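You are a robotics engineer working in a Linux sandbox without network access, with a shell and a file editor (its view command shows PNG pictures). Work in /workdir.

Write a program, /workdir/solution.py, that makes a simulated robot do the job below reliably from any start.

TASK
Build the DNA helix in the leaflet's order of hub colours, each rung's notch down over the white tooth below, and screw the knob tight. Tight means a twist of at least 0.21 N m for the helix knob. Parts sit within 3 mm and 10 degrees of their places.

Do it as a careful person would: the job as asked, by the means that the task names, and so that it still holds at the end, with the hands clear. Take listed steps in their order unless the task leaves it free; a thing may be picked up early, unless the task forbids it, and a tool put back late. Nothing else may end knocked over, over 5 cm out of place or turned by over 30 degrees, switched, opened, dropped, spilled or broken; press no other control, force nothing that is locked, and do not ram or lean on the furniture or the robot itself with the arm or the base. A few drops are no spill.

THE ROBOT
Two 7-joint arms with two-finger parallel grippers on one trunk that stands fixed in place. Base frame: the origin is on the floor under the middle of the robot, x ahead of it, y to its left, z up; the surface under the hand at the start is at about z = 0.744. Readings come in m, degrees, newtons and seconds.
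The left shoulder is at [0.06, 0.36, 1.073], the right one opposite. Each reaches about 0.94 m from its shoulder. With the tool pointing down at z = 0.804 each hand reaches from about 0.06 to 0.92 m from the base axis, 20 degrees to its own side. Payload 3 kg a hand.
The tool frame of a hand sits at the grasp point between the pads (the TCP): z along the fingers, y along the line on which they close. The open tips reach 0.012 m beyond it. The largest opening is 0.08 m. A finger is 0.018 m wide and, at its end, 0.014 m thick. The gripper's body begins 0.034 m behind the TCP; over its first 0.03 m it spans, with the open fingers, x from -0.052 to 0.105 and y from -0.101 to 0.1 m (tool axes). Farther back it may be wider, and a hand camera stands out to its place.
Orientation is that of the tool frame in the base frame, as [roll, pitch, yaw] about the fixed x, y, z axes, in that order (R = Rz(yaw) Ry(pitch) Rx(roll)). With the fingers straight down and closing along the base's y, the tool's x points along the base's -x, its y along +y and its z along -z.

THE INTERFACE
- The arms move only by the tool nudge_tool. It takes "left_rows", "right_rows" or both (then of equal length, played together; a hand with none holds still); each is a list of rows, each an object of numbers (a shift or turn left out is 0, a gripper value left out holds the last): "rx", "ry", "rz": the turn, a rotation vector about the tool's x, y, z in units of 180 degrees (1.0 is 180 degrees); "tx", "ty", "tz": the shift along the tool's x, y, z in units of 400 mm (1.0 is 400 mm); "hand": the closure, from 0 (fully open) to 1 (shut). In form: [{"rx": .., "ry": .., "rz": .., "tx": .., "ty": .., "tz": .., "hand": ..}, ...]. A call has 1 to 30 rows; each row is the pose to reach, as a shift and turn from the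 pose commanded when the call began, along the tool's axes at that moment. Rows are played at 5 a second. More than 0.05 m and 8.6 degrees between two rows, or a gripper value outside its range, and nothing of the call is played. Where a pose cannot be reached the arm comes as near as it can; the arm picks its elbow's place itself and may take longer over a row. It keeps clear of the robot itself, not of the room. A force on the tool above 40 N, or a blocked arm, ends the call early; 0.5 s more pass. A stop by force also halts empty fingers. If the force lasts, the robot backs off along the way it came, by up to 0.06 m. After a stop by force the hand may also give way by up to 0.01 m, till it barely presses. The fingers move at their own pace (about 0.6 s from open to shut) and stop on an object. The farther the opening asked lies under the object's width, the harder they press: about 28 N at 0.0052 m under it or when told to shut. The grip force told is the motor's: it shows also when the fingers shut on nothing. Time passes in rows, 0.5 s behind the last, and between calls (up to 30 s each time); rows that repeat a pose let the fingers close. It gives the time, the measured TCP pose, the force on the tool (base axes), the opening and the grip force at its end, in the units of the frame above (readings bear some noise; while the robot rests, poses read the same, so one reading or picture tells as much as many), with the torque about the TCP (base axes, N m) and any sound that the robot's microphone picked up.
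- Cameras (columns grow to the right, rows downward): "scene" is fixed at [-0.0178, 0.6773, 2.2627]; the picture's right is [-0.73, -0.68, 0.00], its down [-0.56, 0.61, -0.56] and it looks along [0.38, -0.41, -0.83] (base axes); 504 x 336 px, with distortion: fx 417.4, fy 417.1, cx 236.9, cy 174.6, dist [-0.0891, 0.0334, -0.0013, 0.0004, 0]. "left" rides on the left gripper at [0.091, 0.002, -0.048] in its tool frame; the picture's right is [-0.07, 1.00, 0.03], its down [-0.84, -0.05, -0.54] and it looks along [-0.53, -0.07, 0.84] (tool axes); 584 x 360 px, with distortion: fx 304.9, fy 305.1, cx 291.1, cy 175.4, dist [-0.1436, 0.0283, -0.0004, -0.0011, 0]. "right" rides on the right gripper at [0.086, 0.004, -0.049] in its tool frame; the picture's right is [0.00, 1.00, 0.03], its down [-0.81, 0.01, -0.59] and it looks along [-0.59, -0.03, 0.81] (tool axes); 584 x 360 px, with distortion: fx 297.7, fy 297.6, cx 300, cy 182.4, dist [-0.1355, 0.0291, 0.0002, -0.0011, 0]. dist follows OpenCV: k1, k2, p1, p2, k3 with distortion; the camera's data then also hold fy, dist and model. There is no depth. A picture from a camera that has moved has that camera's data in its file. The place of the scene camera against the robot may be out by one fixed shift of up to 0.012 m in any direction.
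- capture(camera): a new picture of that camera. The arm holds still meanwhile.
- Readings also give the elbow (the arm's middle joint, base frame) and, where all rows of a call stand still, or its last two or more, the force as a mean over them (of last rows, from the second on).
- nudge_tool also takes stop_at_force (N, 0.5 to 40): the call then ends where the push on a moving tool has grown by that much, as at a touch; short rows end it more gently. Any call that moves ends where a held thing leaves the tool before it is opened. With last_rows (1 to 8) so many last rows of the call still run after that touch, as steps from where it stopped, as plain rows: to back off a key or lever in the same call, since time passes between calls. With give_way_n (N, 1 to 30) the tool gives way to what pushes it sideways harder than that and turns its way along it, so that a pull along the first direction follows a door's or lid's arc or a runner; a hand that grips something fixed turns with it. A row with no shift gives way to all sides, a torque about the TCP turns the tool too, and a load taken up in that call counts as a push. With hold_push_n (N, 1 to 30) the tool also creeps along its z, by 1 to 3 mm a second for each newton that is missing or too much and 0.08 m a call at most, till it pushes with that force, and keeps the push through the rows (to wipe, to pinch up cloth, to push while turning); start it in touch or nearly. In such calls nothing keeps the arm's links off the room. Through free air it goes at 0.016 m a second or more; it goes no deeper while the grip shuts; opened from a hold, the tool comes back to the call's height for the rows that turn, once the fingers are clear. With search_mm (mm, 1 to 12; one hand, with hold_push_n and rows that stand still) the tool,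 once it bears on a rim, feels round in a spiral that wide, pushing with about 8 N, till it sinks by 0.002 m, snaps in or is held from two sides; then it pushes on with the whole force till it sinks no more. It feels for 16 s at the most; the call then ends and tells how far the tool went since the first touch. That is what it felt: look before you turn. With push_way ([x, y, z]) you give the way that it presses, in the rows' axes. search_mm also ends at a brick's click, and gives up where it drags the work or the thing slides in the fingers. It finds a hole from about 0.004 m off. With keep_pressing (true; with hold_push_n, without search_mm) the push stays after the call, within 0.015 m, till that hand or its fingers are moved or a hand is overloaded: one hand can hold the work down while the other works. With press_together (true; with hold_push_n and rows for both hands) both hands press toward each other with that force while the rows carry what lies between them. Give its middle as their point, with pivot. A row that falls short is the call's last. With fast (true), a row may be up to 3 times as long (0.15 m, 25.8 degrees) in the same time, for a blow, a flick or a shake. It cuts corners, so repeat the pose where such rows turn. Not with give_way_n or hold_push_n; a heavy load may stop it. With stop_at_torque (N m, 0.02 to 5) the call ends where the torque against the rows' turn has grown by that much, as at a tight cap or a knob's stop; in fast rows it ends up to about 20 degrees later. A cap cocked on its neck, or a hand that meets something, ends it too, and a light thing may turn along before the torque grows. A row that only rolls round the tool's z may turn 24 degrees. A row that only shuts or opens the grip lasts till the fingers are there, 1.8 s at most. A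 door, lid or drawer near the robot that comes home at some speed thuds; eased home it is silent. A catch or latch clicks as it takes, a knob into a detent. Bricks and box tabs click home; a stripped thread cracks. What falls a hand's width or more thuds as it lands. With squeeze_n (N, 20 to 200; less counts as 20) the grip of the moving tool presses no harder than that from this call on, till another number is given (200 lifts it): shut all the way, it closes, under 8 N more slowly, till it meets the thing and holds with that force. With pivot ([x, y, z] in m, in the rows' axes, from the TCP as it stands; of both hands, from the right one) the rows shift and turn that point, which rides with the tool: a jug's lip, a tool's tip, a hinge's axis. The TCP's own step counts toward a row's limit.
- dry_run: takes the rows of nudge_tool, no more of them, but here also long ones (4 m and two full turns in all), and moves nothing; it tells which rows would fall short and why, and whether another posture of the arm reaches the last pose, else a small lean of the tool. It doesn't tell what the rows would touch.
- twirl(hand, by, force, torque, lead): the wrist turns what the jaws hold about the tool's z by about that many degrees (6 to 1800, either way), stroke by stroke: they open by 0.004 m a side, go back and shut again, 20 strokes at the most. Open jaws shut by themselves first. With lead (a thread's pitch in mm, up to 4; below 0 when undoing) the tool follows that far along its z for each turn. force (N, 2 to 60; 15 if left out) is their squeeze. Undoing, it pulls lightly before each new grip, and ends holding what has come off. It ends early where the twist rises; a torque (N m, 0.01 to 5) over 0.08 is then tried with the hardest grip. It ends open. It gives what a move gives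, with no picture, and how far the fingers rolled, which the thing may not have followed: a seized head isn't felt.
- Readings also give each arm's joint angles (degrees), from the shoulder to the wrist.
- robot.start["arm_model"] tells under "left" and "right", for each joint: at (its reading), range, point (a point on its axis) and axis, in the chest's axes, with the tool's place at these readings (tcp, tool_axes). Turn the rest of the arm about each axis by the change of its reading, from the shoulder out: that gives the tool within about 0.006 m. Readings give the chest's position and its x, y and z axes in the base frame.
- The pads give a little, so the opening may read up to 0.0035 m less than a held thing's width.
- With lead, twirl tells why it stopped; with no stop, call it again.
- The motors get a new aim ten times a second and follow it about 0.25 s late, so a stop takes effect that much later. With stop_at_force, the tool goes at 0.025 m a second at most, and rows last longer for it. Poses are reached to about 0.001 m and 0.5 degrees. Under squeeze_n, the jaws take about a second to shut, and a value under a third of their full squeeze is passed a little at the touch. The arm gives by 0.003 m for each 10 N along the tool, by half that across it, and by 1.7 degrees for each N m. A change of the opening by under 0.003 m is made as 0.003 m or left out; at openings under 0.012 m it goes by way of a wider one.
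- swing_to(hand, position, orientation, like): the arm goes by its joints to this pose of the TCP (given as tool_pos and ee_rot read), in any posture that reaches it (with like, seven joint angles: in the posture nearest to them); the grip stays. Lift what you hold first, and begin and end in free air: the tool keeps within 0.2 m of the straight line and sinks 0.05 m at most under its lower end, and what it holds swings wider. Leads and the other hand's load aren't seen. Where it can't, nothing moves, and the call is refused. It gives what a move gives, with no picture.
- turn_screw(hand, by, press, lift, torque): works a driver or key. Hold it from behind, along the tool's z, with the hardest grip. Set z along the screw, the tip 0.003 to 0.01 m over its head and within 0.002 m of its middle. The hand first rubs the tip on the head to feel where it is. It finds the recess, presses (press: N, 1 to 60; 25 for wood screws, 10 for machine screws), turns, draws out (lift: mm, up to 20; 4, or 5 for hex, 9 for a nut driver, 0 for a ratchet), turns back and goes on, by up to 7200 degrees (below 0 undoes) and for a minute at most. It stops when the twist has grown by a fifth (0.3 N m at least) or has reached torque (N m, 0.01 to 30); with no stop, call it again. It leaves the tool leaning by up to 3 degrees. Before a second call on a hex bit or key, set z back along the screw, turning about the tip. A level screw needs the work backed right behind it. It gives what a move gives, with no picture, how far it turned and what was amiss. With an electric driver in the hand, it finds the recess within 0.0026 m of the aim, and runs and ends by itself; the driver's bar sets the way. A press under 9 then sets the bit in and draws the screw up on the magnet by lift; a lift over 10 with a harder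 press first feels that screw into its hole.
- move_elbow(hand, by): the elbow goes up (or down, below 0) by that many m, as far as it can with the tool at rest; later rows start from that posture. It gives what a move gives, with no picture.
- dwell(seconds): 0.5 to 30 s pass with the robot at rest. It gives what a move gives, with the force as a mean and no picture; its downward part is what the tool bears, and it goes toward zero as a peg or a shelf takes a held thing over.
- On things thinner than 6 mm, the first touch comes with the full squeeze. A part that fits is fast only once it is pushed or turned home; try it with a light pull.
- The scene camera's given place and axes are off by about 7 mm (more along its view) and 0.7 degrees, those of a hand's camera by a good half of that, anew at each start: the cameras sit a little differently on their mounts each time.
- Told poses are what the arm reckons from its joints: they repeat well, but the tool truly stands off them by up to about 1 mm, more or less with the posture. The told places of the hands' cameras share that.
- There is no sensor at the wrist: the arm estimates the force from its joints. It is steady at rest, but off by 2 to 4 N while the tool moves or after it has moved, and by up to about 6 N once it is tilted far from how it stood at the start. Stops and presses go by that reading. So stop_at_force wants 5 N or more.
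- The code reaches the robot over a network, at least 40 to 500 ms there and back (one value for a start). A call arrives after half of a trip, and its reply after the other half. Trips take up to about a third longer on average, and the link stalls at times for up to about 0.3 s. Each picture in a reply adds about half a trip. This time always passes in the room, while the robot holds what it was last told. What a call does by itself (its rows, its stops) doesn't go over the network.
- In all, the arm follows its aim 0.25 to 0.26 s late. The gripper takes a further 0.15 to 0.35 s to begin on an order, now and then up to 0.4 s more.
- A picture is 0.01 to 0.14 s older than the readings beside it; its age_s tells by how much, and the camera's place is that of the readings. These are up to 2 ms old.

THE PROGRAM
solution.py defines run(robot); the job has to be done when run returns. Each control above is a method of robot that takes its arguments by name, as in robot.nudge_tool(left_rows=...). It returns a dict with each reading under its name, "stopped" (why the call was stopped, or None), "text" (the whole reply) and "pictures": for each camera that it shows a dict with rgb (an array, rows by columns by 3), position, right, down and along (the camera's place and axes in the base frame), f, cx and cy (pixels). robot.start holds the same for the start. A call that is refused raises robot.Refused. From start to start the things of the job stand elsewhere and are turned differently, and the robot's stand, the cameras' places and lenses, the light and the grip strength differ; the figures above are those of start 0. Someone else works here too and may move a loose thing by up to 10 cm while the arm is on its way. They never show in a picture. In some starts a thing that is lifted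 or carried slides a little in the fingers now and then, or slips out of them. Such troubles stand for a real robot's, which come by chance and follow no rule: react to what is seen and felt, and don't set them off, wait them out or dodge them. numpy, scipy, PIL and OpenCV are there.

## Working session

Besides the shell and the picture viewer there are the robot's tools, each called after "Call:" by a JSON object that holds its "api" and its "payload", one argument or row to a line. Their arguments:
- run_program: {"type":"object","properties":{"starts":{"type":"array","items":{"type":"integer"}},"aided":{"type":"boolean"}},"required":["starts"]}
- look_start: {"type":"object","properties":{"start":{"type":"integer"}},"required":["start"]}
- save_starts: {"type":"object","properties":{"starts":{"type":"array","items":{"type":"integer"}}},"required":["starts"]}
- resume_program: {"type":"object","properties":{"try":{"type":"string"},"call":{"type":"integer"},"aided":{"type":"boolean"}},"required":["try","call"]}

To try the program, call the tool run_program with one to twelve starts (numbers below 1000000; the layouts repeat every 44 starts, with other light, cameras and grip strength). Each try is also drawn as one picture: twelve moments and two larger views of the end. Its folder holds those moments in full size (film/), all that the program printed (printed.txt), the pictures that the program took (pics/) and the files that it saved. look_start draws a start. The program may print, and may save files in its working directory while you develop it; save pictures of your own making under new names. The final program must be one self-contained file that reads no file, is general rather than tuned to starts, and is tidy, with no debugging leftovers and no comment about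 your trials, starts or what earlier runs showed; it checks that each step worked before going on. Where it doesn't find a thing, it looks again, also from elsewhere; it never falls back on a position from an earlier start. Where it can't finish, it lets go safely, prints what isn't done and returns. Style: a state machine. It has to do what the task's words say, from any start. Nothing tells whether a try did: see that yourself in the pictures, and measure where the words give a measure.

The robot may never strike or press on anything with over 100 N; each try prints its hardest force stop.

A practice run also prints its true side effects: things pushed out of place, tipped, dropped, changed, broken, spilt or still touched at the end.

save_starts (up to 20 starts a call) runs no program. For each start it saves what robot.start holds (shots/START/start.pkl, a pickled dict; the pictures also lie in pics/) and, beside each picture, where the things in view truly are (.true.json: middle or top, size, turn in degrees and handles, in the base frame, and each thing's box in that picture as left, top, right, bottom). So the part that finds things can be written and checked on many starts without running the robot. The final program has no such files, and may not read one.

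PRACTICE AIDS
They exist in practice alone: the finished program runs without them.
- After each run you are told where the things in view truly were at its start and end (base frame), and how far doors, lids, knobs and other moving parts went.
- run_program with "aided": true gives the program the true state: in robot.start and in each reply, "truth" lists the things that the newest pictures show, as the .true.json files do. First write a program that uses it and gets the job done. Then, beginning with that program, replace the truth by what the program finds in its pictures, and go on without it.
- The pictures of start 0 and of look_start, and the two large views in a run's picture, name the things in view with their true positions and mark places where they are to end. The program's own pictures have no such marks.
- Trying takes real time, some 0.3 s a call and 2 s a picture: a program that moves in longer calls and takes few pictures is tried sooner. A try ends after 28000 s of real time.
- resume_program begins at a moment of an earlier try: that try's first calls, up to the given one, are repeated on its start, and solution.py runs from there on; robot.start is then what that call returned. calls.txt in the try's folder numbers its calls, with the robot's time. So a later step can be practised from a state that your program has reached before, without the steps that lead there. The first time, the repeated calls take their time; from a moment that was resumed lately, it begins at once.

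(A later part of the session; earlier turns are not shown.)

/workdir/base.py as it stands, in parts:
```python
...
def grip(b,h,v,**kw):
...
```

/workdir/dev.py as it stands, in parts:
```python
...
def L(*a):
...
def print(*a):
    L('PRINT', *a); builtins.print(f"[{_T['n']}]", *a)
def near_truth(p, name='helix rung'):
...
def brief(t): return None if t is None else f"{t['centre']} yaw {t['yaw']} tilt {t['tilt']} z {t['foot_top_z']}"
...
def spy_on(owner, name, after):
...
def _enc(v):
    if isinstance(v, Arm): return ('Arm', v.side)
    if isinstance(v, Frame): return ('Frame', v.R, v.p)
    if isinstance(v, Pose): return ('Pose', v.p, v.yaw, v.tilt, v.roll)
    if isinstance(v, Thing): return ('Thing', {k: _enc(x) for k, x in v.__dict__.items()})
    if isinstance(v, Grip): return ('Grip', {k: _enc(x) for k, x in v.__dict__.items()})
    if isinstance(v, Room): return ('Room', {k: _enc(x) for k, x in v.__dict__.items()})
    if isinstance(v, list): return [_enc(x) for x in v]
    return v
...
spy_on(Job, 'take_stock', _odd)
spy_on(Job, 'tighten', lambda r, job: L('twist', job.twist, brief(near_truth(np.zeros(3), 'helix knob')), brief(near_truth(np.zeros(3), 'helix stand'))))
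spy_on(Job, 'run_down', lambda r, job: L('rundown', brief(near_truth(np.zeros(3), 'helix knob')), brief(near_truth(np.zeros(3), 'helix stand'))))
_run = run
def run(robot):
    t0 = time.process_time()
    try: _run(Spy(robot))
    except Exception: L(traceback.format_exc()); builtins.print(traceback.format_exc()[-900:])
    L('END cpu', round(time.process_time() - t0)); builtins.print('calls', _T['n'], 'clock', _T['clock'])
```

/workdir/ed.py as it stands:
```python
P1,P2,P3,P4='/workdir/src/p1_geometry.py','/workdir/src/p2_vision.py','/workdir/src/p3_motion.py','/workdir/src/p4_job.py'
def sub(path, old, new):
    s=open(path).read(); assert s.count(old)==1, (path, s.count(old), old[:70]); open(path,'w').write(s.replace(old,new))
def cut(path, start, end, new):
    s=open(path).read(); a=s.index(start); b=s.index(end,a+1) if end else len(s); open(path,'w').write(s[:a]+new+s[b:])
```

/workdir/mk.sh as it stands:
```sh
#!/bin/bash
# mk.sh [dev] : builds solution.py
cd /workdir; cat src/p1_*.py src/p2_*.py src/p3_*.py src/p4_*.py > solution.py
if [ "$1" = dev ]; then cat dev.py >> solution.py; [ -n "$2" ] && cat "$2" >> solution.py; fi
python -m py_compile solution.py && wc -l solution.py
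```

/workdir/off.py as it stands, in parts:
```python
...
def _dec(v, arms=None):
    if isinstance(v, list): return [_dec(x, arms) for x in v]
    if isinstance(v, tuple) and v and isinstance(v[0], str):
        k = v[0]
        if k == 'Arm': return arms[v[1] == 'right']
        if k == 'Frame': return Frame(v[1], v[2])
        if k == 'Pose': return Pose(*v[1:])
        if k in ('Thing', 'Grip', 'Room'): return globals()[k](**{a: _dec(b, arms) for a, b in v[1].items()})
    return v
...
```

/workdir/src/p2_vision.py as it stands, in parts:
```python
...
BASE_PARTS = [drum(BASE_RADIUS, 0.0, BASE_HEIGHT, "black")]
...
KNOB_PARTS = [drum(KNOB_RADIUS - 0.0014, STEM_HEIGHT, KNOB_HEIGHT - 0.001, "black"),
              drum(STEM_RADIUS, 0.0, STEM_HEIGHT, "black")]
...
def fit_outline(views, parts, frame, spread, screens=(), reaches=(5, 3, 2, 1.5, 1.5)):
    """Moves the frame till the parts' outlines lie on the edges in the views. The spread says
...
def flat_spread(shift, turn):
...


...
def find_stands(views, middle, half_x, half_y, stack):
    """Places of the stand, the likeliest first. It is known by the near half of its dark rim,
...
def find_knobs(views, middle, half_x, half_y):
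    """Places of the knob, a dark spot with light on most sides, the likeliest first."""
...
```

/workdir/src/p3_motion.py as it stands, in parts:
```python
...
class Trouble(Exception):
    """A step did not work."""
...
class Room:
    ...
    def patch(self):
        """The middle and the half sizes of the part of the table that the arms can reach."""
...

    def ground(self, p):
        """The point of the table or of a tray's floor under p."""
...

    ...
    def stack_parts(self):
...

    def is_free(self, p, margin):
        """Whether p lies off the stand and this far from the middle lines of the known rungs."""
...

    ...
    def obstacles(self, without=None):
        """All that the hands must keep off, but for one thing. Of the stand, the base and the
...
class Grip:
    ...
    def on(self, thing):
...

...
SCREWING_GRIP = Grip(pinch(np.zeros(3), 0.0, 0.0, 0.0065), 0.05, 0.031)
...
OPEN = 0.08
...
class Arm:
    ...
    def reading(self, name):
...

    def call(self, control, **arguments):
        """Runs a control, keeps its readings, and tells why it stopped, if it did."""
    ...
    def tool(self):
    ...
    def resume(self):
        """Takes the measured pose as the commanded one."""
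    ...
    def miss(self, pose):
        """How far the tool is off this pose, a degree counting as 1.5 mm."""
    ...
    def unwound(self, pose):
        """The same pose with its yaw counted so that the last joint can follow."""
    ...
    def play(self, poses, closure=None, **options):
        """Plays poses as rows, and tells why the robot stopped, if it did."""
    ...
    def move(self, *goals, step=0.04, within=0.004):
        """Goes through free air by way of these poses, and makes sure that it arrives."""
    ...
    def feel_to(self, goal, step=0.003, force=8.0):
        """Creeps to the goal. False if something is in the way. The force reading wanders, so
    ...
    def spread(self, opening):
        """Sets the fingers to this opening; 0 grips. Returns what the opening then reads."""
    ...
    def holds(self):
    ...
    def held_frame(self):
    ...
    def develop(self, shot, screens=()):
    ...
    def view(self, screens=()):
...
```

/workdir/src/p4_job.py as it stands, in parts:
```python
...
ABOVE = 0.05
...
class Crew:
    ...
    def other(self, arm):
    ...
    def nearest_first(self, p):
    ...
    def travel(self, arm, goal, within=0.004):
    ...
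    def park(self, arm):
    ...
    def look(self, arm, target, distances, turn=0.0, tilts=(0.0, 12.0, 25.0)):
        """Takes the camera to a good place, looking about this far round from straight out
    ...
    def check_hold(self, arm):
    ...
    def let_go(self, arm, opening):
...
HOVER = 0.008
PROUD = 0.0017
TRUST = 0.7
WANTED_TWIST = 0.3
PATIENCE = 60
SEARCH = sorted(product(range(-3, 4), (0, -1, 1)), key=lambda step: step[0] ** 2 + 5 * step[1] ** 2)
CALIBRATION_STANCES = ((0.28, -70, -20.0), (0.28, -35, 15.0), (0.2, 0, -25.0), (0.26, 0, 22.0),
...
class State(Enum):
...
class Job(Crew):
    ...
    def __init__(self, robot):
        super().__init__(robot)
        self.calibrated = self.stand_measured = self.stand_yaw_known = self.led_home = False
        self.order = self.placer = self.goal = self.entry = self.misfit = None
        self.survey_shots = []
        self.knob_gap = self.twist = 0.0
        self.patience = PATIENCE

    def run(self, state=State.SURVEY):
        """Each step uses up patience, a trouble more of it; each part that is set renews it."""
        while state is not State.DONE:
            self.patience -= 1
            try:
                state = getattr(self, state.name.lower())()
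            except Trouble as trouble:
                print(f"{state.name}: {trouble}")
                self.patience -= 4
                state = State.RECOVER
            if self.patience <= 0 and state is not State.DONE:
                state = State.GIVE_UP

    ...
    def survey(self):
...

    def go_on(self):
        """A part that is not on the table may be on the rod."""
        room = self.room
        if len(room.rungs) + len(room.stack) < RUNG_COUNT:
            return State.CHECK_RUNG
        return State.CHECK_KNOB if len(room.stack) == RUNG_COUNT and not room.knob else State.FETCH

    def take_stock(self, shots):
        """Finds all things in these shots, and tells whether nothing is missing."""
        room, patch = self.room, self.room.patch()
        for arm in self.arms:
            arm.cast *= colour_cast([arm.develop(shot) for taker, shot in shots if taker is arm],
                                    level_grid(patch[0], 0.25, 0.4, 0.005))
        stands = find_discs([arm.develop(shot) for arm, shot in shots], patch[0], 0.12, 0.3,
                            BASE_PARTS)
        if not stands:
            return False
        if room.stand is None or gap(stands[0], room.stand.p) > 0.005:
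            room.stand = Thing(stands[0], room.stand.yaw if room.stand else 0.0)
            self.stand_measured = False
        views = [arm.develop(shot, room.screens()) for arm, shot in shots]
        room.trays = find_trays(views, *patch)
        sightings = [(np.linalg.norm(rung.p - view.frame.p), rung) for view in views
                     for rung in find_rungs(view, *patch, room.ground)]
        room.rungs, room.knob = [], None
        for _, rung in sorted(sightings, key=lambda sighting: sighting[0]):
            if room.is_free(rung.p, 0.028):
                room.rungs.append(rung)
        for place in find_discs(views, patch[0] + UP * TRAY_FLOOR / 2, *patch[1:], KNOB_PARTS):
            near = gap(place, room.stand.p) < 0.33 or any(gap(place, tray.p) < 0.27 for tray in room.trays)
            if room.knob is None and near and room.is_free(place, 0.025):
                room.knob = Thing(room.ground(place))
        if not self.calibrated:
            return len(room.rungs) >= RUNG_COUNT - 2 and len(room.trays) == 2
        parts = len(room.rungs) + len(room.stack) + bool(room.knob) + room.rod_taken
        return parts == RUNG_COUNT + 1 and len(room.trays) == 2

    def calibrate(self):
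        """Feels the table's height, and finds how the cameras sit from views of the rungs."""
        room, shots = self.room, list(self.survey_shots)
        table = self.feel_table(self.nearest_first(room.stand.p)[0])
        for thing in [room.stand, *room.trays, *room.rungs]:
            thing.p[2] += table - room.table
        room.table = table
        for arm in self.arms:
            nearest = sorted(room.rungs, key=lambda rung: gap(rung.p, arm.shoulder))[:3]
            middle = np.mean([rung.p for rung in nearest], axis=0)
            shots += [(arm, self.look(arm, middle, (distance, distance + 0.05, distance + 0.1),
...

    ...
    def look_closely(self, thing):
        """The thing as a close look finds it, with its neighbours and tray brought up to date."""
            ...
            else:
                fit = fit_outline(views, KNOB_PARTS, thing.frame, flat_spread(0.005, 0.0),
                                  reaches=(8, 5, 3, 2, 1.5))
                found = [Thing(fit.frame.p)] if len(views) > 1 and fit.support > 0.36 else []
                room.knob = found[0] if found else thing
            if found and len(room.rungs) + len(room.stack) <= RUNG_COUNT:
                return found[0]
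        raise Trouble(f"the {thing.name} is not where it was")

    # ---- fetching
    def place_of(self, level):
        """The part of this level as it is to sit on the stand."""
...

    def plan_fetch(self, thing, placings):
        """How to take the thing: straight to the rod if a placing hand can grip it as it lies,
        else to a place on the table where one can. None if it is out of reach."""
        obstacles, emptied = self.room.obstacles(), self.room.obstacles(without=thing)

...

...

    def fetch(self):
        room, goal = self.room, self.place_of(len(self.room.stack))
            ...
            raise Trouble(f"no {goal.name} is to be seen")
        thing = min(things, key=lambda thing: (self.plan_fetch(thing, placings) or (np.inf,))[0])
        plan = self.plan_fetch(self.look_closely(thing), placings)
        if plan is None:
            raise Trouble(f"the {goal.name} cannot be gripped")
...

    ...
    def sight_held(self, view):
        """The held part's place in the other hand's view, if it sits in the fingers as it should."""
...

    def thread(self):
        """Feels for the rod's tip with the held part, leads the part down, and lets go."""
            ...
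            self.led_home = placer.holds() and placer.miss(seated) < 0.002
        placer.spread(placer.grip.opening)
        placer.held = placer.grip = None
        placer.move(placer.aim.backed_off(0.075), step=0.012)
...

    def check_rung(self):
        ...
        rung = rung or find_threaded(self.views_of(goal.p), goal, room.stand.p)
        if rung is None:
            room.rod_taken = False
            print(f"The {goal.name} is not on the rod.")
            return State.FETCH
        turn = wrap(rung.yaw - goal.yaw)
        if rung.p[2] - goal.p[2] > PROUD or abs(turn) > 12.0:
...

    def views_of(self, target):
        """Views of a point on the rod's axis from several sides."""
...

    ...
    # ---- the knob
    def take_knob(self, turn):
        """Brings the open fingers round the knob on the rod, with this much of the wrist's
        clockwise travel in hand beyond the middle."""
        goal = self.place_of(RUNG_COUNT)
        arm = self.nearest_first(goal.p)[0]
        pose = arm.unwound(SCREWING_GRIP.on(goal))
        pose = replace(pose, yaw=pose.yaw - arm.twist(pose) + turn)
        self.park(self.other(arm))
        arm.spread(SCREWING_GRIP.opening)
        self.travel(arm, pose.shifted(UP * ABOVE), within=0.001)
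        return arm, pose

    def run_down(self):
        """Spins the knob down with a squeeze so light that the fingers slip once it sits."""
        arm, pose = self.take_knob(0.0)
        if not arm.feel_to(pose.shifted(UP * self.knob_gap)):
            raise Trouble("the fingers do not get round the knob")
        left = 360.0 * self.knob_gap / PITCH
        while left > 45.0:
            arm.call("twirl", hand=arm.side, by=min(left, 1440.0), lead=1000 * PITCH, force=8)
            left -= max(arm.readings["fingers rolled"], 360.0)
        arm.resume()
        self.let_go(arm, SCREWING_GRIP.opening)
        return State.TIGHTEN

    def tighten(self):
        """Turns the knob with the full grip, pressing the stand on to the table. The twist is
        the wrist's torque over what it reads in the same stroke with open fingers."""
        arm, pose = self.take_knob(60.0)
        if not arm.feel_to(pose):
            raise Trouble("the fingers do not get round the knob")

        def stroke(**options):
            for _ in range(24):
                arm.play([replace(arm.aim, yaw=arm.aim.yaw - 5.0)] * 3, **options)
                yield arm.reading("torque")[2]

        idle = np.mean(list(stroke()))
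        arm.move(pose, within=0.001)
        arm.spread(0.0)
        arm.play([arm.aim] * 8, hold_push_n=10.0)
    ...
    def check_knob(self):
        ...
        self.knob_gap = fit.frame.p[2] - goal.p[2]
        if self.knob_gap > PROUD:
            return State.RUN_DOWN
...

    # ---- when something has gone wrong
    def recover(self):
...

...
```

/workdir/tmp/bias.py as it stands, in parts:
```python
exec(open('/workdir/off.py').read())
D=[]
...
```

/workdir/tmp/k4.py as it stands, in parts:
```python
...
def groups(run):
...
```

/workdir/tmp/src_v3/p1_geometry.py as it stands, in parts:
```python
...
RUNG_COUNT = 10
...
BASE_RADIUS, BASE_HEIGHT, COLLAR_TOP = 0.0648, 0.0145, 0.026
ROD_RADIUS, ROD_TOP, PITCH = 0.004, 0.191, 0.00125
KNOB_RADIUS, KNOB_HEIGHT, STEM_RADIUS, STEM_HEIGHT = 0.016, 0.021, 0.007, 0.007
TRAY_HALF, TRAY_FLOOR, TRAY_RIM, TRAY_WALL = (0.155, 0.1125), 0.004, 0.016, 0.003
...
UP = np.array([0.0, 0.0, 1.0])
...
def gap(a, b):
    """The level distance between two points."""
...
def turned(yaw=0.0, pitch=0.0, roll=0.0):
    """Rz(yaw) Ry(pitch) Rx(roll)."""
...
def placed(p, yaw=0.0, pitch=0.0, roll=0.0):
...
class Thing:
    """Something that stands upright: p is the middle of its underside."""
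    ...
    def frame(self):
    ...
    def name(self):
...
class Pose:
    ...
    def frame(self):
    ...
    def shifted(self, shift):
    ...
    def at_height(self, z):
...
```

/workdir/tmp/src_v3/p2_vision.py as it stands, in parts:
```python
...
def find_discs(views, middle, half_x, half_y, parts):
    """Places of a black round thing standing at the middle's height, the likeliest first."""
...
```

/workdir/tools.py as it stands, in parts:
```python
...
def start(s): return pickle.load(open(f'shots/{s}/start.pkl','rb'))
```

```bash
cd /workdir && python - <<'E'
from ed import *
sub(P1,'ROD_RADIUS, ROD_TOP, PITCH = 0.004, 0.191, 0.00125','ROD_RADIUS, ROD_TOP, THREAD_LENGTH, PITCH = 0.004, 0.191, 0.016, 0.00125')
sub(P4,'''WANTED_TWIST = 0.3
''','''TIGHT, SURELY_TIGHT = 0.21, 0.3
''')
sub(P4,'SEARCH = sorted(product(range(-3, 4), (0, -1, 1)), key=lambda step: step[0] ** 2 + 5 * step[1] ** 2)',
 'SEARCH = sorted(product(range(-4, 5), range(-2, 3)), key=lambda xy: xy[0] ** 2 + 3 * xy[1] ** 2)')
sub(P4,'''        self.order = self.placer = self.goal = self.entry = self.misfit = None
        self.survey_shots = []
        self.knob_gap = self.twist = 0.0
''','''        self.order = self.placer = self.goal = self.entry = self.misfit = self.came_from = None
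        self.survey_shots, self.not_knobs, self.twists = [], [], []
        self.knob_gap = 0.0
''')
sub(P4,'''            try:
                state = getattr(self, state.name.lower())()
            except Trouble as trouble:
                print(f"{state.name}: {trouble}")
                self.patience -= 4
                state = State.RECOVER
''','''            try:
                following = getattr(self, state.name.lower())()
            except (Trouble, ValueError, cv2.error) as trouble:
                print(f"{state.name}: {trouble}")
                self.patience -= 4
                following = State.DONE if state is State.GIVE_UP else State.RECOVER
            self.came_from, state = state, following
''')
cut(P4,'    def go_on(self):','    def take_stock','''    def go_on(self):
        """A part that is not on the table may be on the rod."""
        room = self.room
        if len(room.rungs) + len(room.stack) < RUNG_COUNT:
            return State.CHECK_RUNG
        if len(room.stack) == RUNG_COUNT and not room.knob:
            return State.CHECK_KNOB
        room.rod_taken = False
        return State.FETCH

''')
sub(P4,'''        stands = find_discs([arm.develop(shot) for arm, shot in shots], patch[0], 0.12, 0.3,
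                            BASE_PARTS)
''','''        stands = find_stands([arm.develop(shot) for arm, shot in shots], patch[0], 0.25, 0.42,
                             room.stack_parts())
''')
cut(P4,'        for place in find_discs(views','    def calibrate','''        knobs = [] if room.rod_taken and len(room.stack) == RUNG_COUNT else self.knobs_in(views)
        room.knob = Thing(min(knobs, key=self.vain_looks)) if knobs else None
        if not self.calibrated:
            return len(room.rungs) >= RUNG_COUNT - 2 and len(room.trays) == 2
        knob = room.knob is not None and not self.vain_looks(room.knob.p)
        parts = len(room.rungs) + len(room.stack) + knob + room.rod_taken
        return parts == RUNG_COUNT + 1 and len(room.trays) == 2

    def knobs_in(self, views):
        """The places near the kit where something like the knob shows, the likeliest first."""
        room = self.room
        middle, *halves = room.patch()
        return [room.ground(p) for p in find_knobs(views, middle + UP * TRAY_FLOOR / 2, *halves)
                if room.is_free(p, 0.025) and (gap(p, room.stand.p) < 0.36
                                               or any(gap(p, tray.p) < 0.28 for tray in room.trays))]

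    def vain_looks(self, place):
        """How often a close look has found no knob there."""
        return sum(gap(place, spot) < 0.02 for spot in self.not_knobs)

''')
sub(P4,'''        room.rungs, room.knob = [], None
''','''        room.rungs = []
''')
sub(P4,'''                fit = fit_outline(views, KNOB_PARTS, thing.frame, flat_spread(0.005, 0.0),
                                  reaches=(8, 5, 3, 2, 1.5))
                found = [Thing(fit.frame.p)] if len(views) > 1 and fit.support > 0.36 else []
''','''                found = [Thing(place) for place in find_knobs(views, thing.p, 0.04, 0.04)
                         if len(views) > 1 and room.is_free(place, 0.02)]
''')
sub(P4,'''        raise Trouble(f"the {thing.name} is not where it was")
''','''        if not thing.colour:
            self.not_knobs.append(thing.p)
        raise Trouble(f"the {thing.name} is not where it was")
''')
sub(P4,'''    def plan_fetch(self, thing, placings):''','''    def plan_fetch(self, thing, placings, room):''')
sub(P4,'''obstacles, emptied = self.room.obstacles(), self.room.obstacles(without=thing)''','''obstacles, emptied = room.obstacles(), room.obstacles(without=thing)''')
sub(P4,'''    def fetch(self):''','''    def can_wait(self, thing, placings):
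        """Low for a thing that is easy to take now, or that the growing stack will shut in."""
        later = replace(self.room, stack=[thing] * RUNG_COUNT)
        plans = [self.plan_fetch(thing, placings, room) for room in (self.room, later)]
        cost_now, cost_later = (plan.cost if plan else 40.0 for plan in plans)
        return cost_now - 0.5 * cost_later

    def fetch(self):''')
sub(P4,'''        thing = min(things, key=lambda thing: (self.plan_fetch(thing, placings) or (np.inf,))[0])
        plan = self.plan_fetch(self.look_closely(thing), placings)
''','''        thing = min(things, key=lambda thing: self.can_wait(thing, placings))
        plan = self.plan_fetch(self.look_closely(thing), placings, room)
''')
cut(P4,'    def thread(self):','        placer.spread(placer.grip.opening)\n        placer.held','''    def feel_in(self, start, depth, spacing, tries):
        """Takes the held part down by this depth, trying places round the start till it goes."""
        placer = self.placer
        for step in SEARCH[:tries]:
            over = start.shifted(turned(start.yaw) @ (*step, 0.0) * spacing)
            placer.move(placer.aim.at_height(start.p[2]), over, step=0.005)
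            self.check_hold(placer)
            if placer.feel_to(over.shifted(-UP * depth), step=0.0012, force=6.0):
                return True
        return False

    def thread(self):
        """Feels for the rod's tip with the held part, leads the part down, and lets go. A rung
        also has to pass the shoulder under the rod's thread."""
        placer, goal = self.placer, self.goal
        if not self.feel_in(self.entry, HOVER + 0.007, 0.0015, 33):
            self.stand_measured = False
            raise Trouble(f"the {goal.name} did not go on to the rod")
        self.sight_held(self.other(placer).view())
        if goal.colour and self.feel_in(placer.aim.shifted(UP * (0.01 - THREAD_LENGTH)),
                                        0.008, 0.001, 11):
            sink = goal.p[2] - placer.held_frame().p[2]
            seated = replace(placer.aim, p=placer.tool().p + UP * sink)
            placer.feel_to(seated.shifted(UP * 0.008), step=0.005)
            placer.feel_to(seated, step=0.001, force=6.0)
            self.led_home = placer.holds() and placer.miss(seated) < 0.002
''')
sub(P4,'''        if rung is None:
            room.rod_taken = False
            print(f"The {goal.name} is not on the rod.")
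            return State.FETCH
''','''        if rung is None:
            return self.not_on_rod(goal)
''')
sub(P4,'''    def views_of(self, target):''','''    def not_on_rod(self, goal):
        """The stand may have been moved, so this is believed only right after a survey."""
        if self.came_from not in (State.SURVEY, State.MEASURE_STAND):
            raise Trouble(f"the {goal.name} is not to be seen on the rod")
        self.room.rod_taken = False
        return State.FETCH

    def views_of(self, target):''')
cut(P4,'    def take_knob(self','    # ---- when something has gone','''    def take_knob(self, turn):
        """Brings the open fingers round the knob on the rod, with this much of the wrist's
        clockwise travel in hand beyond the middle, and feels that it is there."""
        goal = self.place_of(RUNG_COUNT)
        arm = self.nearest_first(goal.p)[0]
        pose = arm.unwound(SCREWING_GRIP.on(goal)).shifted(UP * max(self.knob_gap, 0.0))
        pose = replace(pose, yaw=pose.yaw - arm.twist(pose) + turn)
        self.park(self.other(arm))
        arm.spread(SCREWING_GRIP.opening)
        self.travel(arm, pose.shifted(UP * ABOVE), within=0.001)
        there = arm.feel_to(pose) and abs(arm.spread(0.0) - SCREWING_GRIP.width) < 0.0035
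        arm.spread(SCREWING_GRIP.opening)
        if not there:
            raise Trouble("the fingers do not get round the knob")
        return arm, pose

    def run_down(self):
        """Spins the knob down with a squeeze so light that the fingers slip once it sits."""
        arm, pose = self.take_knob(0.0)
        left = 360.0 * self.knob_gap / PITCH
        while left > 45.0:
            arm.call("twirl", hand=arm.side, by=min(left, 1440.0), lead=1000 * PITCH, force=8)
            left -= max(arm.readings["fingers rolled"], 360.0)
        arm.resume()
        arm.spread(SCREWING_GRIP.opening)
        arm.move(arm.aim.shifted(UP * ABOVE), pose.shifted(UP * ABOVE))
        self.patience -= 5
        return State.CHECK_KNOB

    def tighten(self):
        """One stroke with the full grip, pressing the stand on to the table. The twist is the
        wrist's torque over what it reads with open fingers, as a mean over four small turns."""
        arm, pose = self.take_knob(60.0)

        def stroke(**options):
            for _ in range(24):
                arm.play([replace(arm.aim, yaw=arm.aim.yaw - 5.0)] * 3, **options)
                yield arm.reading("torque")[2]

        idle = np.mean(list(stroke()))
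        arm.move(pose, within=0.001)
        arm.spread(0.0)
        arm.play([arm.aim] * 8, hold_push_n=10.0)
        torques, twist = [], 0.0
        for torque in stroke(hold_push_n=10.0):
            torques.append(torque - idle)
            twist = max(twist, sum(torques[-4:]) / 4)
            slid_down = pose.p[2] - arm.tool().p[2] > 0.0045
            if twist >= SURELY_TIGHT or slid_down:
                break
        self.twists.append(twist)
        arm.spread(SCREWING_GRIP.opening)
        arm.resume()
        self.let_go(arm, OPEN)
        self.patience -= 3
        return State.CHECK_KNOB

    def check_knob(self):
        """Sees how far the knob stands over the top rung, and what it still needs. Weak fingers
        slip before it is surely tight; then it has to prove tight in two strokes."""
        room, goal = self.room, self.place_of(RUNG_COUNT)
        room.rod_taken = True
        shots = [(arm, self.look(arm, goal.p, (0.22, 0.26, 0.3), turn, (35.0, 27.0, 20.0)))
                 for arm, turn in product(self.arms, (-25.0, 25.0))]
        views = [arm.develop(shot) for arm, shot in shots if shot]
        fits = [fit_outline(views, KNOB_PARTS, placed(goal.p + UP * lift),
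                            (0.002, 0.002, 0.003, 0, 0, 0)) for lift in (0.0, 0.004, 0.008, 0.012)]
        fit = max(fits, key=lambda fit: fit.support)
        if fit.support < 0.4:
            return self.not_on_rod(goal)
        room.stand.p[:2] = fit.frame.p[:2]
        self.knob_gap = float(fit.frame.p[2] - goal.p[2])
        if self.knob_gap > PITCH / 2:
            return State.RUN_DOWN
        twist = max(self.twists, default=0.0)
        if twist < SURELY_TIGHT and sum(stroke >= TIGHT for stroke in self.twists) < 2:
            return State.TIGHTEN
        for arm in self.arms:
            self.park(arm)
        print(f"The helix is built, and the knob took a twist of {twist:.2f} N m.")
        return State.DONE

''')
sub('/workdir/dev.py',"L('twist', job.twist,","L('twist', job.twists,")
sub('/workdir/dev.py',"_run = run\n","""spy_on(Job, 'check_knob', lambda r, job: L('knobgap', round(job.knob_gap * 1000, 2), r, brief(near_truth(np.zeros(3), 'helix knob'))))
spy_on(Job, 'feel_in', lambda r, job, st, d, sp, n: L('feel_in', n, r, (turned(st.yaw).T @ (job.placer.aim.p - st.p) / sp)[:2].round()))
_run = run
""")
sub('/workdir/dev.py',"    L('PRINT', *a);","    e = __import__('sys').exc_info()[1]\n    if e and not isinstance(e, Trouble): L('EXC', traceback.format_exc())\n    L('PRINT', *a);")
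E
grep -h "PRINT knob" runs/0*/log.txt | cut -c1-100
```

```text
[948 1596s] PRINT knob 0.8787878787878788 231 [-0.0003 -0.0001  0.0077]
[1023 1872s] PRINT knob 0.8377192982456141 228 [-0.0003  0.0022 -0.0001]
[834 1345s] PRINT knob 0.2247191011235955 267 [-0.0015 -0.0011  0.0028]
[889 1416s] PRINT knob 0.21235521235521235 259 [0.0004 0.0008 0.0005]
[944 1487s] PRINT knob 0.21052631578947367 266 [-0.0018 -0.0014  0.0025]
[851 1547s] PRINT knob 0.8620689655172413 232 [-0.0002  0.      0.0074]
[835 1309s] PRINT knob 0.7841409691629956 227 [-0.0006  0.0007  0.0075]
[986 1674s] PRINT knob 0.11555555555555555 225 [-0.0003  0.0013  0.0074]
```

```bash
cd /workdir && python - <<'E'
from ed import *
sub(P4,'if self.knob_gap > PITCH / 2:','if self.knob_gap > PROUD:')
sub(P4,'left = 360.0 * self.knob_gap / PITCH','left = 360.0 * self.knob_gap / PITCH + 60.0')
E
./mk.sh dev; cat > lg.py <<'E'
# lg.py RUN...: short digest of dev logs
import sys,re,glob
for d in sorted(sum([glob.glob(f'/workdir/runs/{r}*') for r in sys.argv[1:]],[])):
    out=[]
    for l in open(d+'/log.txt'):
        m=re.match(r'\[(\d+) \d+s\] +(.*)',l)
        if not m: continue
        n,t=m.groups()
        if t.startswith('feel_in') and not re.search(r'True \[ ?-?0\. +-?0\.\]',t): out.append(f'{n}:'+t[8:].replace('True ','').replace('.','').replace('  ',' '))
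        elif t.startswith(('LOST','EXC','logfail')): out.append(f'{n}:'+t[:60])
        elif t.startswith('ODD') and (not out or t[4:30] not in out[-1]): out.append(f'{n}:'+t[:70])
        elif t.startswith('knobgap'): out.append('gap'+t.split()[1])
        elif t.startswith(('twist','rundown')):
            y=[float(x) for x in re.findall(r'yaw (\S+)',t)]; tw=re.findall(r'0\.\d\d',t[:t.index(']')])
            out.append((f'tw{tw[-1] if tw else 0}' if t[0]=='t' else 'run')+(f'({(y[0]-y[1])%360:.0f},{y[1]:.0f})' if len(y)==2 else ''))
        elif 'TEXT' in t and re.search('sound|heard',t): out.append(f'{n}:'+t[5:70])
        elif t.startswith('END'): out.append(t[4:])
    print(d.split('_')[-1],' '.join(out)[:900])
E
rm -rf runs/00* runs/01*
```

```text
2073 solution.py
```

Call:
{"api": "run_program", "payload": {
  "starts": [6,7,16,19,27,32],
  "aided": true
}}

```text
start 6: the program ran to its end; ended at 42 s after 28 calls; force stops 0; side effects: none; picture: runs/023_start6/film.png
truly, at the start (base frame, m): helix stand middle [0.77, -0.123, 0.839], turned 163.0 degrees; helix rung middle [0.852, 0.037, 0.757], turned -106.0 degrees; helix rung middle [0.755, 0.229, 0.757], turned -76.0 degrees; helix rung middle [0.843, 0.183, 0.757], turned 114.0 degrees; helix rung middle [0.796, -0.433, 0.757], turned 68.0 degrees; helix rung middle [0.863, -0.283, 0.757], turned -68.0 degrees; helix rung middle [0.772, 0.037, 0.757], turned 57.0 degrees; helix rung middle [0.704, 0.064, 0.757], turned -114.0 degrees; helix rung middle [0.724, -0.291, 0.757], turned -68.0 degrees; helix rung middle [0.701, -0.42, 0.757], turned -90.0 degrees; helix rung middle [0.784, -0.305, 0.757], turned 107.0 degrees; helix knob middle [0.868, -0.433, 0.758],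 turned -180.0 degrees; left rung tray middle [0.795, 0.127, 0.752], turned -106.0 degrees; right rung tray middle [0.787, -0.369, 0.752], turned -93.0 degrees
truly, at the end (base frame, m): helix stand middle [0.77, -0.123, 0.839], turned 163.0 degrees; helix rung middle [0.852, 0.037, 0.757], turned -106.0 degrees; helix rung middle [0.755, 0.229, 0.757], turned -76.0 degrees; helix rung middle [0.843, 0.183, 0.757], turned 114.0 degrees; helix rung middle [0.796, -0.433, 0.757], turned 68.0 degrees; helix rung middle [0.863, -0.283, 0.757], turned -68.0 degrees; helix rung middle [0.772, 0.037, 0.757], turned 57.0 degrees; helix rung middle [0.704, 0.064, 0.757], turned -114.0 degrees; helix rung middle [0.724, -0.291, 0.757], turned -68.0 degrees; helix rung middle [0.701, -0.42, 0.757], turned -90.0 degrees; helix rung middle [0.784, -0.305, 0.757], turned 107.0 degrees; helix knob middle [0.868, -0.433, 0.758], turned -180.0 degrees; left rung tray middle [0.795, 0.127, 0.752], turned -106.0 degrees; helix leaflet middle [1.046, -0.182, 0.876], turned -87.0 degrees
 File "solution.py", line 1510, in calibrate
    shots += [(arm, self.look(arm, middle, (distance, distance + 0.05, distance + 0.1),
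                    ~~~~~~~~~^^^^^^^^^^^^^^^^^^^^^^^^^^^^^^^^^^^^^^^^^^^^^^^^^^^^^^^^^^
                              turn * arm.sign, (tilt, tilt / 2)))
                              ^^^^^^^^^^^^^^^^^^^^^^^^^^^^^^^^^^
  File "solution.py", line 1279, in look
    return arm.snap()
           ~~~~~~~~^^
  File "solution.py", line 1151, in snap
    picture = self.robot.capture(camera=self.side)["pictures"][self.side]
              ~~~~~~~~~~~~~~~~~~^^^^^^^^^^^^^^^^^^
  File "solution.py", line 1992, in f
    pickle.dump(d, open(f"cap_{_T['n']:04d}_{_T['state']}_{k['camera']}.pkl", 'wb'))
    ~~~~~~~~~~~^^^^^^^^^^^^^^^^^^^^^^^^^^^^^^^^^^^^^^^^^^^^^^^^^^^^^^^^^^^^^^^^^^^^^
_pickle.PicklingError: Can't pickle <enum 'State'>: import of module '<run_path>' failed

calls 28 clock 42.0

start 7: the program ran to its end; ended at 41 s after 29 calls; force stops 0; side effects: none; picture: runs/023_start7/film.png
truly, at the start (base frame, m): helix stand middle [0.694, 0.013, 0.837], turned 101.0 degrees; helix rung middle [0.675, 0.372, 0.755], turned 88.0 degrees; helix rung middle [0.624, 0.208, 0.755], turned 105.0 degrees; helix rung middle [0.74, -0.175, 0.755], turned -85.0 degrees; helix rung middle [0.673, -0.317, 0.755], turned 94.0 degrees; helix rung middle [0.806, -0.168, 0.755], turned 90.0 degrees; helix rung middle [0.777, 0.223, 0.755], turned -84.0 degrees; helix rung middle [0.777, -0.304, 0.755], turned 74.0 degrees; helix rung middle [0.691, 0.217, 0.755], turned -91.0 degrees; helix rung middle [0.678, -0.156, 0.755], turned 106.0 degrees; helix rung middle [0.616, 0.356, 0.755], turned -85.0 degrees; helix knob middle [0.901, -0.293, 0.752], turned -49.0 degrees; left rung tray middle [0.686, 0.28, 0.75], turned -81.0 degrees; right rung tray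 middle [0.751, -0.244, 0.75], turned -87.0 degrees; helix leaflet middle [0.956, 0.047, 0.874], turned -81.0 degrees
truly, at the end (base frame, m): helix stand middle [0.694, 0.013, 0.837], turned 101.0 degrees; helix rung middle [0.675, 0.372, 0.755], turned 88.0 degrees; helix rung middle [0.624, 0.208, 0.755], turned 105.0 degrees; helix rung middle [0.74, -0.175, 0.755], turned -85.0 degrees; helix rung middle [0.673, -0.317, 0.755], turned 94.0 degrees; helix rung middle [0.806, -0.168, 0.755], turned 90.0 degrees; helix rung middle [0.777, 0.223, 0.755], turned -84.0 degrees; helix rung middle [0.777, -0.304, 0.755], turned 74.0 degrees; helix rung middle [0.691, 0.217, 0.755], turned -91.0 degrees; helix rung middle [0.678, -0.156, 0.755], turned 106.0 degrees; helix rung middle [0.616, 0.356, 0.755], turned -85.0 degrees; helix knob middle [0.901, -0.293, 0.752], turned -49.0 degrees; left rung tray middle [0.686, 0.28, 0.75], turned -81.0 degrees; right rung tray middle [0.751, -0.244, 0.75], turned -87.0 degrees; helix leaflet middle [0.956, 0.047, 0.874], turned -81.0 degrees
 File "solution.py", line 1510, in calibrate
    shots += [(arm, self.look(arm, middle, (distance, distance + 0.05, distance + 0.1),
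                    ~~~~~~~~~^^^^^^^^^^^^^^^^^^^^^^^^^^^^^^^^^^^^^^^^^^^^^^^^^^^^^^^^^^
                              turn * arm.sign, (tilt, tilt / 2)))
                              ^^^^^^^^^^^^^^^^^^^^^^^^^^^^^^^^^^
  File "solution.py", line 1279, in look
    return arm.snap()
           ~~~~~~~~^^
  File "solution.py", line 1151, in snap
    picture = self.robot.capture(camera=self.side)["pictures"][self.side]
              ~~~~~~~~~~~~~~~~~~^^^^^^^^^^^^^^^^^^
  File "solution.py", line 1992, in f
    pickle.dump(d, open(f"cap_{_T['n']:04d}_{_T['state']}_{k['camera']}.pkl", 'wb'))
    ~~~~~~~~~~~^^^^^^^^^^^^^^^^^^^^^^^^^^^^^^^^^^^^^^^^^^^^^^^^^^^^^^^^^^^^^^^^^^^^^
_pickle.PicklingError: Can't pickle <enum 'State'>: import of module '<run_path>' failed

calls 29 clock 40.9

start 16: the program ran to its end; ended at 43 s after 28 calls; force stops 0; side effects: none; picture: runs/023_start16/film.png
truly, at the start (base frame, m): helix stand middle [0.735, -0.246, 0.838], turned 76.0 degrees; helix rung middle [0.708, -0.44, 0.756], turned -120.0 degrees; helix rung middle [0.829, -0.049, 0.756], turned 68.0 degrees; helix rung middle [0.767, -0.606, 0.756], turned 9.0 degrees; helix rung middle [0.669, -0.044, 0.756], turned -92.0 degrees; helix rung middle [0.737, -0.046, 0.756], turned -96.0 degrees; helix rung middle [0.816, 0.103, 0.756], turned 169.0 degrees; helix rung middle [0.782, -0.417, 0.756], turned 95.0 degrees; helix rung middle [0.622, -0.458, 0.756], turned 106.0 degrees; helix rung middle [0.709, 0.086, 0.756], turned 69.0 degrees; helix rung middle [0.674, -0.575, 0.756], turned -128.0 degrees; helix knob middle [0.765, -0.514, 0.757], turned -112.0 degrees; right rung tray middle [0.711, -0.509, 0.75], turned -82.0 degrees
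truly, at the end (base frame, m): helix stand middle [0.735, -0.246, 0.838], turned 76.0 degrees; helix rung middle [0.708, -0.44, 0.756], turned -120.0 degrees; helix rung middle [0.829, -0.049, 0.756], turned 68.0 degrees; helix rung middle [0.767, -0.606, 0.756], turned 9.0 degrees; helix rung middle [0.669, -0.044, 0.756], turned -92.0 degrees; helix rung middle [0.737, -0.046, 0.756], turned -96.0 degrees; helix rung middle [0.816, 0.103, 0.756], turned 169.0 degrees; helix rung middle [0.782, -0.417, 0.756], turned 95.0 degrees; helix rung middle [0.622, -0.458, 0.756], turned 106.0 degrees; helix rung middle [0.709, 0.086, 0.756], turned 69.0 degrees; helix rung middle [0.674, -0.575, 0.756], turned -128.0 degrees; helix knob middle [0.765, -0.514, 0.757], turned -112.0 degrees; left rung tray middle [0.763, 0.011, 0.75], turned -97.0 degrees; helix leaflet middle [0.988, -0.336, 0.875], turned -97.0 degrees
 File "solution.py", line 1510, in calibrate
    shots += [(arm, self.look(arm, middle, (distance, distance + 0.05, distance + 0.1),
                    ~~~~~~~~~^^^^^^^^^^^^^^^^^^^^^^^^^^^^^^^^^^^^^^^^^^^^^^^^^^^^^^^^^^
                              turn * arm.sign, (tilt, tilt / 2)))
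                              ^^^^^^^^^^^^^^^^^^^^^^^^^^^^^^^^^^
  File "solution.py", line 1279, in look
    return arm.snap()
           ~~~~~~~~^^
  File "solution.py", line 1151, in snap
    picture = self.robot.capture(camera=self.side)["pictures"][self.side]
              ~~~~~~~~~~~~~~~~~~^^^^^^^^^^^^^^^^^^
  File "solution.py", line 1992, in f
    pickle.dump(d, open(f"cap_{_T['n']:04d}_{_T['state']}_{k['camera']}.pkl", 'wb'))
    ~~~~~~~~~~~^^^^^^^^^^^^^^^^^^^^^^^^^^^^^^^^^^^^^^^^^^^^^^^^^^^^^^^^^^^^^^^^^^^^^
_pickle.PicklingError: Can't pickle <enum 'State'>: import of module '<run_path>' failed

calls 28 clock 42.9

start 19: the program ran to its end; ended at 43 s after 29 calls; force stops 0; side effects: none; picture: runs/023_start19/film.png
truly, at the start (base frame, m): helix stand middle [0.69, 0.085, 0.827], turned -87.0 degrees; helix rung middle [0.707, 0.423, 0.745], turned -90.0 degrees; helix rung middle [0.648, 0.399, 0.745], turned 102.0 degrees; helix rung middle [0.704, 0.276, 0.745], turned 80.0 degrees; helix rung middle [0.641, 0.266, 0.745], turned -93.0 degrees; helix rung middle [0.767, -0.254, 0.745], turned 107.0 degrees; helix rung middle [0.785, 0.273, 0.745], turned 112.0 degrees; helix rung middle [0.689, -0.149, 0.745], turned -72.0 degrees; helix rung middle [0.832, -0.099, 0.745], turned 111.0 degrees; helix rung middle [0.772, -0.098, 0.745], turned 103.0 degrees; helix rung middle [0.821, -0.218, 0.745], turned -68.0 degrees; helix knob middle [0.902, -0.242, 0.746], turned 131.0 degrees; right rung tray middle [0.791, -0.171, 0.739], turned -71.0 degrees; left rung tray middle [0.705, 0.337, 0.739], turned -86.0 degrees
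truly, at the end (base frame, m): helix stand middle [0.69, 0.085, 0.827], turned -87.0 degrees; helix rung middle [0.707, 0.423, 0.745], turned -90.0 degrees; helix rung middle [0.648, 0.399, 0.745], turned 102.0 degrees; helix rung middle [0.704, 0.276, 0.745], turned 80.0 degrees; helix rung middle [0.641, 0.266, 0.745], turned -93.0 degrees; helix rung middle [0.767, -0.254, 0.745], turned 107.0 degrees; helix rung middle [0.785, 0.273, 0.745], turned 112.0 degrees; helix rung middle [0.689, -0.149, 0.745], turned -72.0 degrees; helix rung middle [0.832, -0.099, 0.745], turned 111.0 degrees; helix rung middle [0.772, -0.098, 0.745], turned 103.0 degrees; helix rung middle [0.821, -0.218, 0.745], turned -68.0 degrees; helix knob middle [0.902, -0.242, 0.746], turned 131.0 degrees; left rung tray middle [0.705, 0.337, 0.739], turned -86.0 degrees; helix leaflet middle [0.979, 0.173, 0.864], turned -87.0 degrees; right rung tray middle [0.791, -0.171, 0.739], turned -71.0 degrees
 File "solution.py", line 1510, in calibrate
    shots += [(arm, self.look(arm, middle, (distance, distance + 0.05, distance + 0.1),
                    ~~~~~~~~~^^^^^^^^^^^^^^^^^^^^^^^^^^^^^^^^^^^^^^^^^^^^^^^^^^^^^^^^^^
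                              turn * arm.sign, (tilt, tilt / 2)))
                              ^^^^^^^^^^^^^^^^^^^^^^^^^^^^^^^^^^
  File "solution.py", line 1279, in look
    return arm.snap()
           ~~~~~~~~^^
  File "solution.py", line 1151, in snap
    picture = self.robot.capture(camera=self.side)["pictures"][self.side]
              ~~~~~~~~~~~~~~~~~~^^^^^^^^^^^^^^^^^^
  File "solution.py", line 1992, in f
    pickle.dump(d, open(f"cap_{_T['n']:04d}_{_T['state']}_{k['camera']}.pkl", 'wb'))
    ~~~~~~~~~~~^^^^^^^^^^^^^^^^^^^^^^^^^^^^^^^^^^^^^^^^^^^^^^^^^^^^^^^^^^^^^^^^^^^^^
_pickle.PicklingError: Can't pickle <enum 'State'>: import of module '<run_path>' failed

calls 29 clock 43.1

start 27: the program ran to its end; ended at 43 s after 28 calls; force stops 0; side effects: none; picture: runs/023_start27/film.png
truly, at the start (base frame, m): helix stand middle [0.735, -0.248, 0.844], turned 9.0 degrees; helix rung middle [0.683, 0.044, 0.762], turned -67.0 degrees; helix rung middle [0.705, -0.579, 0.762], turned 78.0 degrees; helix rung middle [0.509, -0.61, 0.758], turned 104.0 degrees; helix rung middle [0.68, -0.084, 0.762], turned 85.0 degrees; helix rung middle [0.627, -0.587, 0.762], turned -73.0 degrees; helix rung middle [0.829, -0.054, 0.762], turned -69.0 degrees; helix rung middle [0.758, -0.061, 0.762], turned 93.0 degrees; helix rung middle [0.695, -0.456, 0.762], turned -114.0 degrees; helix rung middle [0.746, 0.085, 0.762], turned -66.0 degrees; helix rung middle [0.614, -0.449, 0.762], turned 87.0 degrees; helix knob middle [0.818, -0.638, 0.759], turned -3.0 degrees; right rung tray middle [0.697, -0.526, 0.756], turned -95.0 degrees; left rung tray middle [0.749, -0.003, 0.756], turned -85.0 degrees
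truly, at the end (base frame, m): helix stand middle [0.735, -0.248, 0.844], turned 9.0 degrees; helix rung middle [0.683, 0.044, 0.762], turned -67.0 degrees; helix rung middle [0.705, -0.579, 0.762], turned 78.0 degrees; helix rung middle [0.509, -0.61, 0.758], turned 104.0 degrees; helix rung middle [0.68, -0.084, 0.762], turned 85.0 degrees; helix rung middle [0.627, -0.587, 0.762], turned -73.0 degrees; helix rung middle [0.829, -0.054, 0.762], turned -69.0 degrees; helix rung middle [0.758, -0.061, 0.762], turned 93.0 degrees; helix rung middle [0.695, -0.456, 0.762], turned -114.0 degrees; helix rung middle [0.746, 0.085, 0.762], turned -66.0 degrees; helix rung middle [0.614, -0.449, 0.762], turned 87.0 degrees; helix knob middle [0.818, -0.638, 0.759], turned -3.0 degrees; left rung tray middle [0.749, -0.003, 0.756], turned -85.0 degrees; helix leaflet middle [0.987, -0.329, 0.881], turned -94.0 degrees
 File "solution.py", line 1510, in calibrate
    shots += [(arm, self.look(arm, middle, (distance, distance + 0.05, distance + 0.1),
                    ~~~~~~~~~^^^^^^^^^^^^^^^^^^^^^^^^^^^^^^^^^^^^^^^^^^^^^^^^^^^^^^^^^^
                              turn * arm.sign, (tilt, tilt / 2)))
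                              ^^^^^^^^^^^^^^^^^^^^^^^^^^^^^^^^^^
  File "solution.py", line 1279, in look
    return arm.snap()
           ~~~~~~~~^^
  File "solution.py", line 1151, in snap
    picture = self.robot.capture(camera=self.side)["pictures"][self.side]
              ~~~~~~~~~~~~~~~~~~^^^^^^^^^^^^^^^^^^
  File "solution.py", line 1992, in f
    pickle.dump(d, open(f"cap_{_T['n']:04d}_{_T['state']}_{k['camera']}.pkl", 'wb'))
    ~~~~~~~~~~~^^^^^^^^^^^^^^^^^^^^^^^^^^^^^^^^^^^^^^^^^^^^^^^^^^^^^^^^^^^^^^^^^^^^^
_pickle.PicklingError: Can't pickle <enum 'State'>: import of module '<run_path>' failed

calls 28 clock 42.3

start 32: the program ran to its end; ended at 42 s after 27 calls; force stops 0; side effects: none; picture: runs/023_start32/film.png
truly, at the start (base frame, m): helix stand middle [0.703, -0.07, 0.832], turned -148.0 degrees; helix rung middle [0.682, 0.278, 0.75], turned 103.0 degrees; helix rung middle [0.75, -0.41, 0.75], turned -61.0 degrees; helix rung middle [0.725, 0.124, 0.75], turned 97.0 degrees; helix rung middle [0.775, 0.277, 0.75], turned -84.0 degrees; helix rung middle [0.835, -0.19, 0.75], turned 115.0 degrees; helix rung middle [0.844, 0.163, 0.75], turned -74.0 degrees; helix rung middle [0.702, -0.268, 0.75], turned 107.0 degrees; helix rung middle [0.823, -0.375, 0.75], turned -54.0 degrees; helix rung middle [0.789, 0.117, 0.75], turned 98.0 degrees; helix rung middle [0.773, -0.237, 0.75], turned 119.0 degrees; helix knob middle [0.872, -0.282, 0.751], turned -34.0 degrees; left rung tray middle [0.77, 0.209, 0.745], turned -84.0 degrees; right rung tray middle [0.792, -0.294, 0.745], turned -67.0 degrees
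truly, at the end (base frame, m): helix stand middle [0.703, -0.07, 0.832], turned -148.0 degrees; helix rung middle [0.682, 0.278, 0.75], turned 103.0 degrees; helix rung middle [0.75, -0.41, 0.75], turned -61.0 degrees; helix rung middle [0.725, 0.124, 0.75], turned 97.0 degrees; helix rung middle [0.775, 0.277, 0.75], turned -84.0 degrees; helix rung middle [0.835, -0.19, 0.75], turned 115.0 degrees; helix rung middle [0.844, 0.163, 0.75], turned -74.0 degrees; helix rung middle [0.702, -0.268, 0.75], turned 107.0 degrees; helix rung middle [0.823, -0.375, 0.75], turned -54.0 degrees; helix rung middle [0.789, 0.117, 0.75], turned 98.0 degrees; helix rung middle [0.773, -0.237, 0.75], turned 119.0 degrees; helix knob middle [0.872, -0.282, 0.751], turned -34.0 degrees; left rung tray middle [0.77, 0.209, 0.745], turned -84.0 degrees; right rung tray middle [0.792, -0.294, 0.745], turned -67.0 degrees; helix leaflet middle [1.056, -0.051, 0.87], turned -83.0 degrees
 File "solution.py", line 1510, in calibrate
    shots += [(arm, self.look(arm, middle, (distance, distance + 0.05, distance + 0.1),
                    ~~~~~~~~~^^^^^^^^^^^^^^^^^^^^^^^^^^^^^^^^^^^^^^^^^^^^^^^^^^^^^^^^^^
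                              turn * arm.sign, (tilt, tilt / 2)))
                              ^^^^^^^^^^^^^^^^^^^^^^^^^^^^^^^^^^
  File "solution.py", line 1279, in look
    return arm.snap()
           ~~~~~~~~^^
  File "solution.py", line 1151, in snap
    picture = self.robot.capture(camera=self.side)["pictures"][self.side]
              ~~~~~~~~~~~~~~~~~~^^^^^^^^^^^^^^^^^^
  File "solution.py", line 1992, in f
    pickle.dump(d, open(f"cap_{_T['n']:04d}_{_T['state']}_{k['camera']}.pkl", 'wb'))
    ~~~~~~~~~~~^^^^^^^^^^^^^^^^^^^^^^^^^^^^^^^^^^^^^^^^^^^^^^^^^^^^^^^^^^^^^^^^^^^^^
_pickle.PicklingError: Can't pickle <enum 'State'>: import of module '<run_path>' failed

calls 27 clock 41.3
```

```bash
cd /workdir && python - <<'E'
from ed import *
D='/workdir/dev.py'
sub(D,"    if isinstance(v, Arm): return","    if isinstance(v, State): return ('State', v.name)\n    if isinstance(v, Arm): return")
sub(D,"builtins.print(traceback.format_exc()[-900:])","builtins.print(traceback.format_exc()[-150:])")
sub('/workdir/off.py',"        if k == 'Frame':","        if k == 'State': return State[v[1]]\n        if k == 'Frame':")
E
./mk.sh dev; rm -rf runs/023*
```

```text
2074 solution.py
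```

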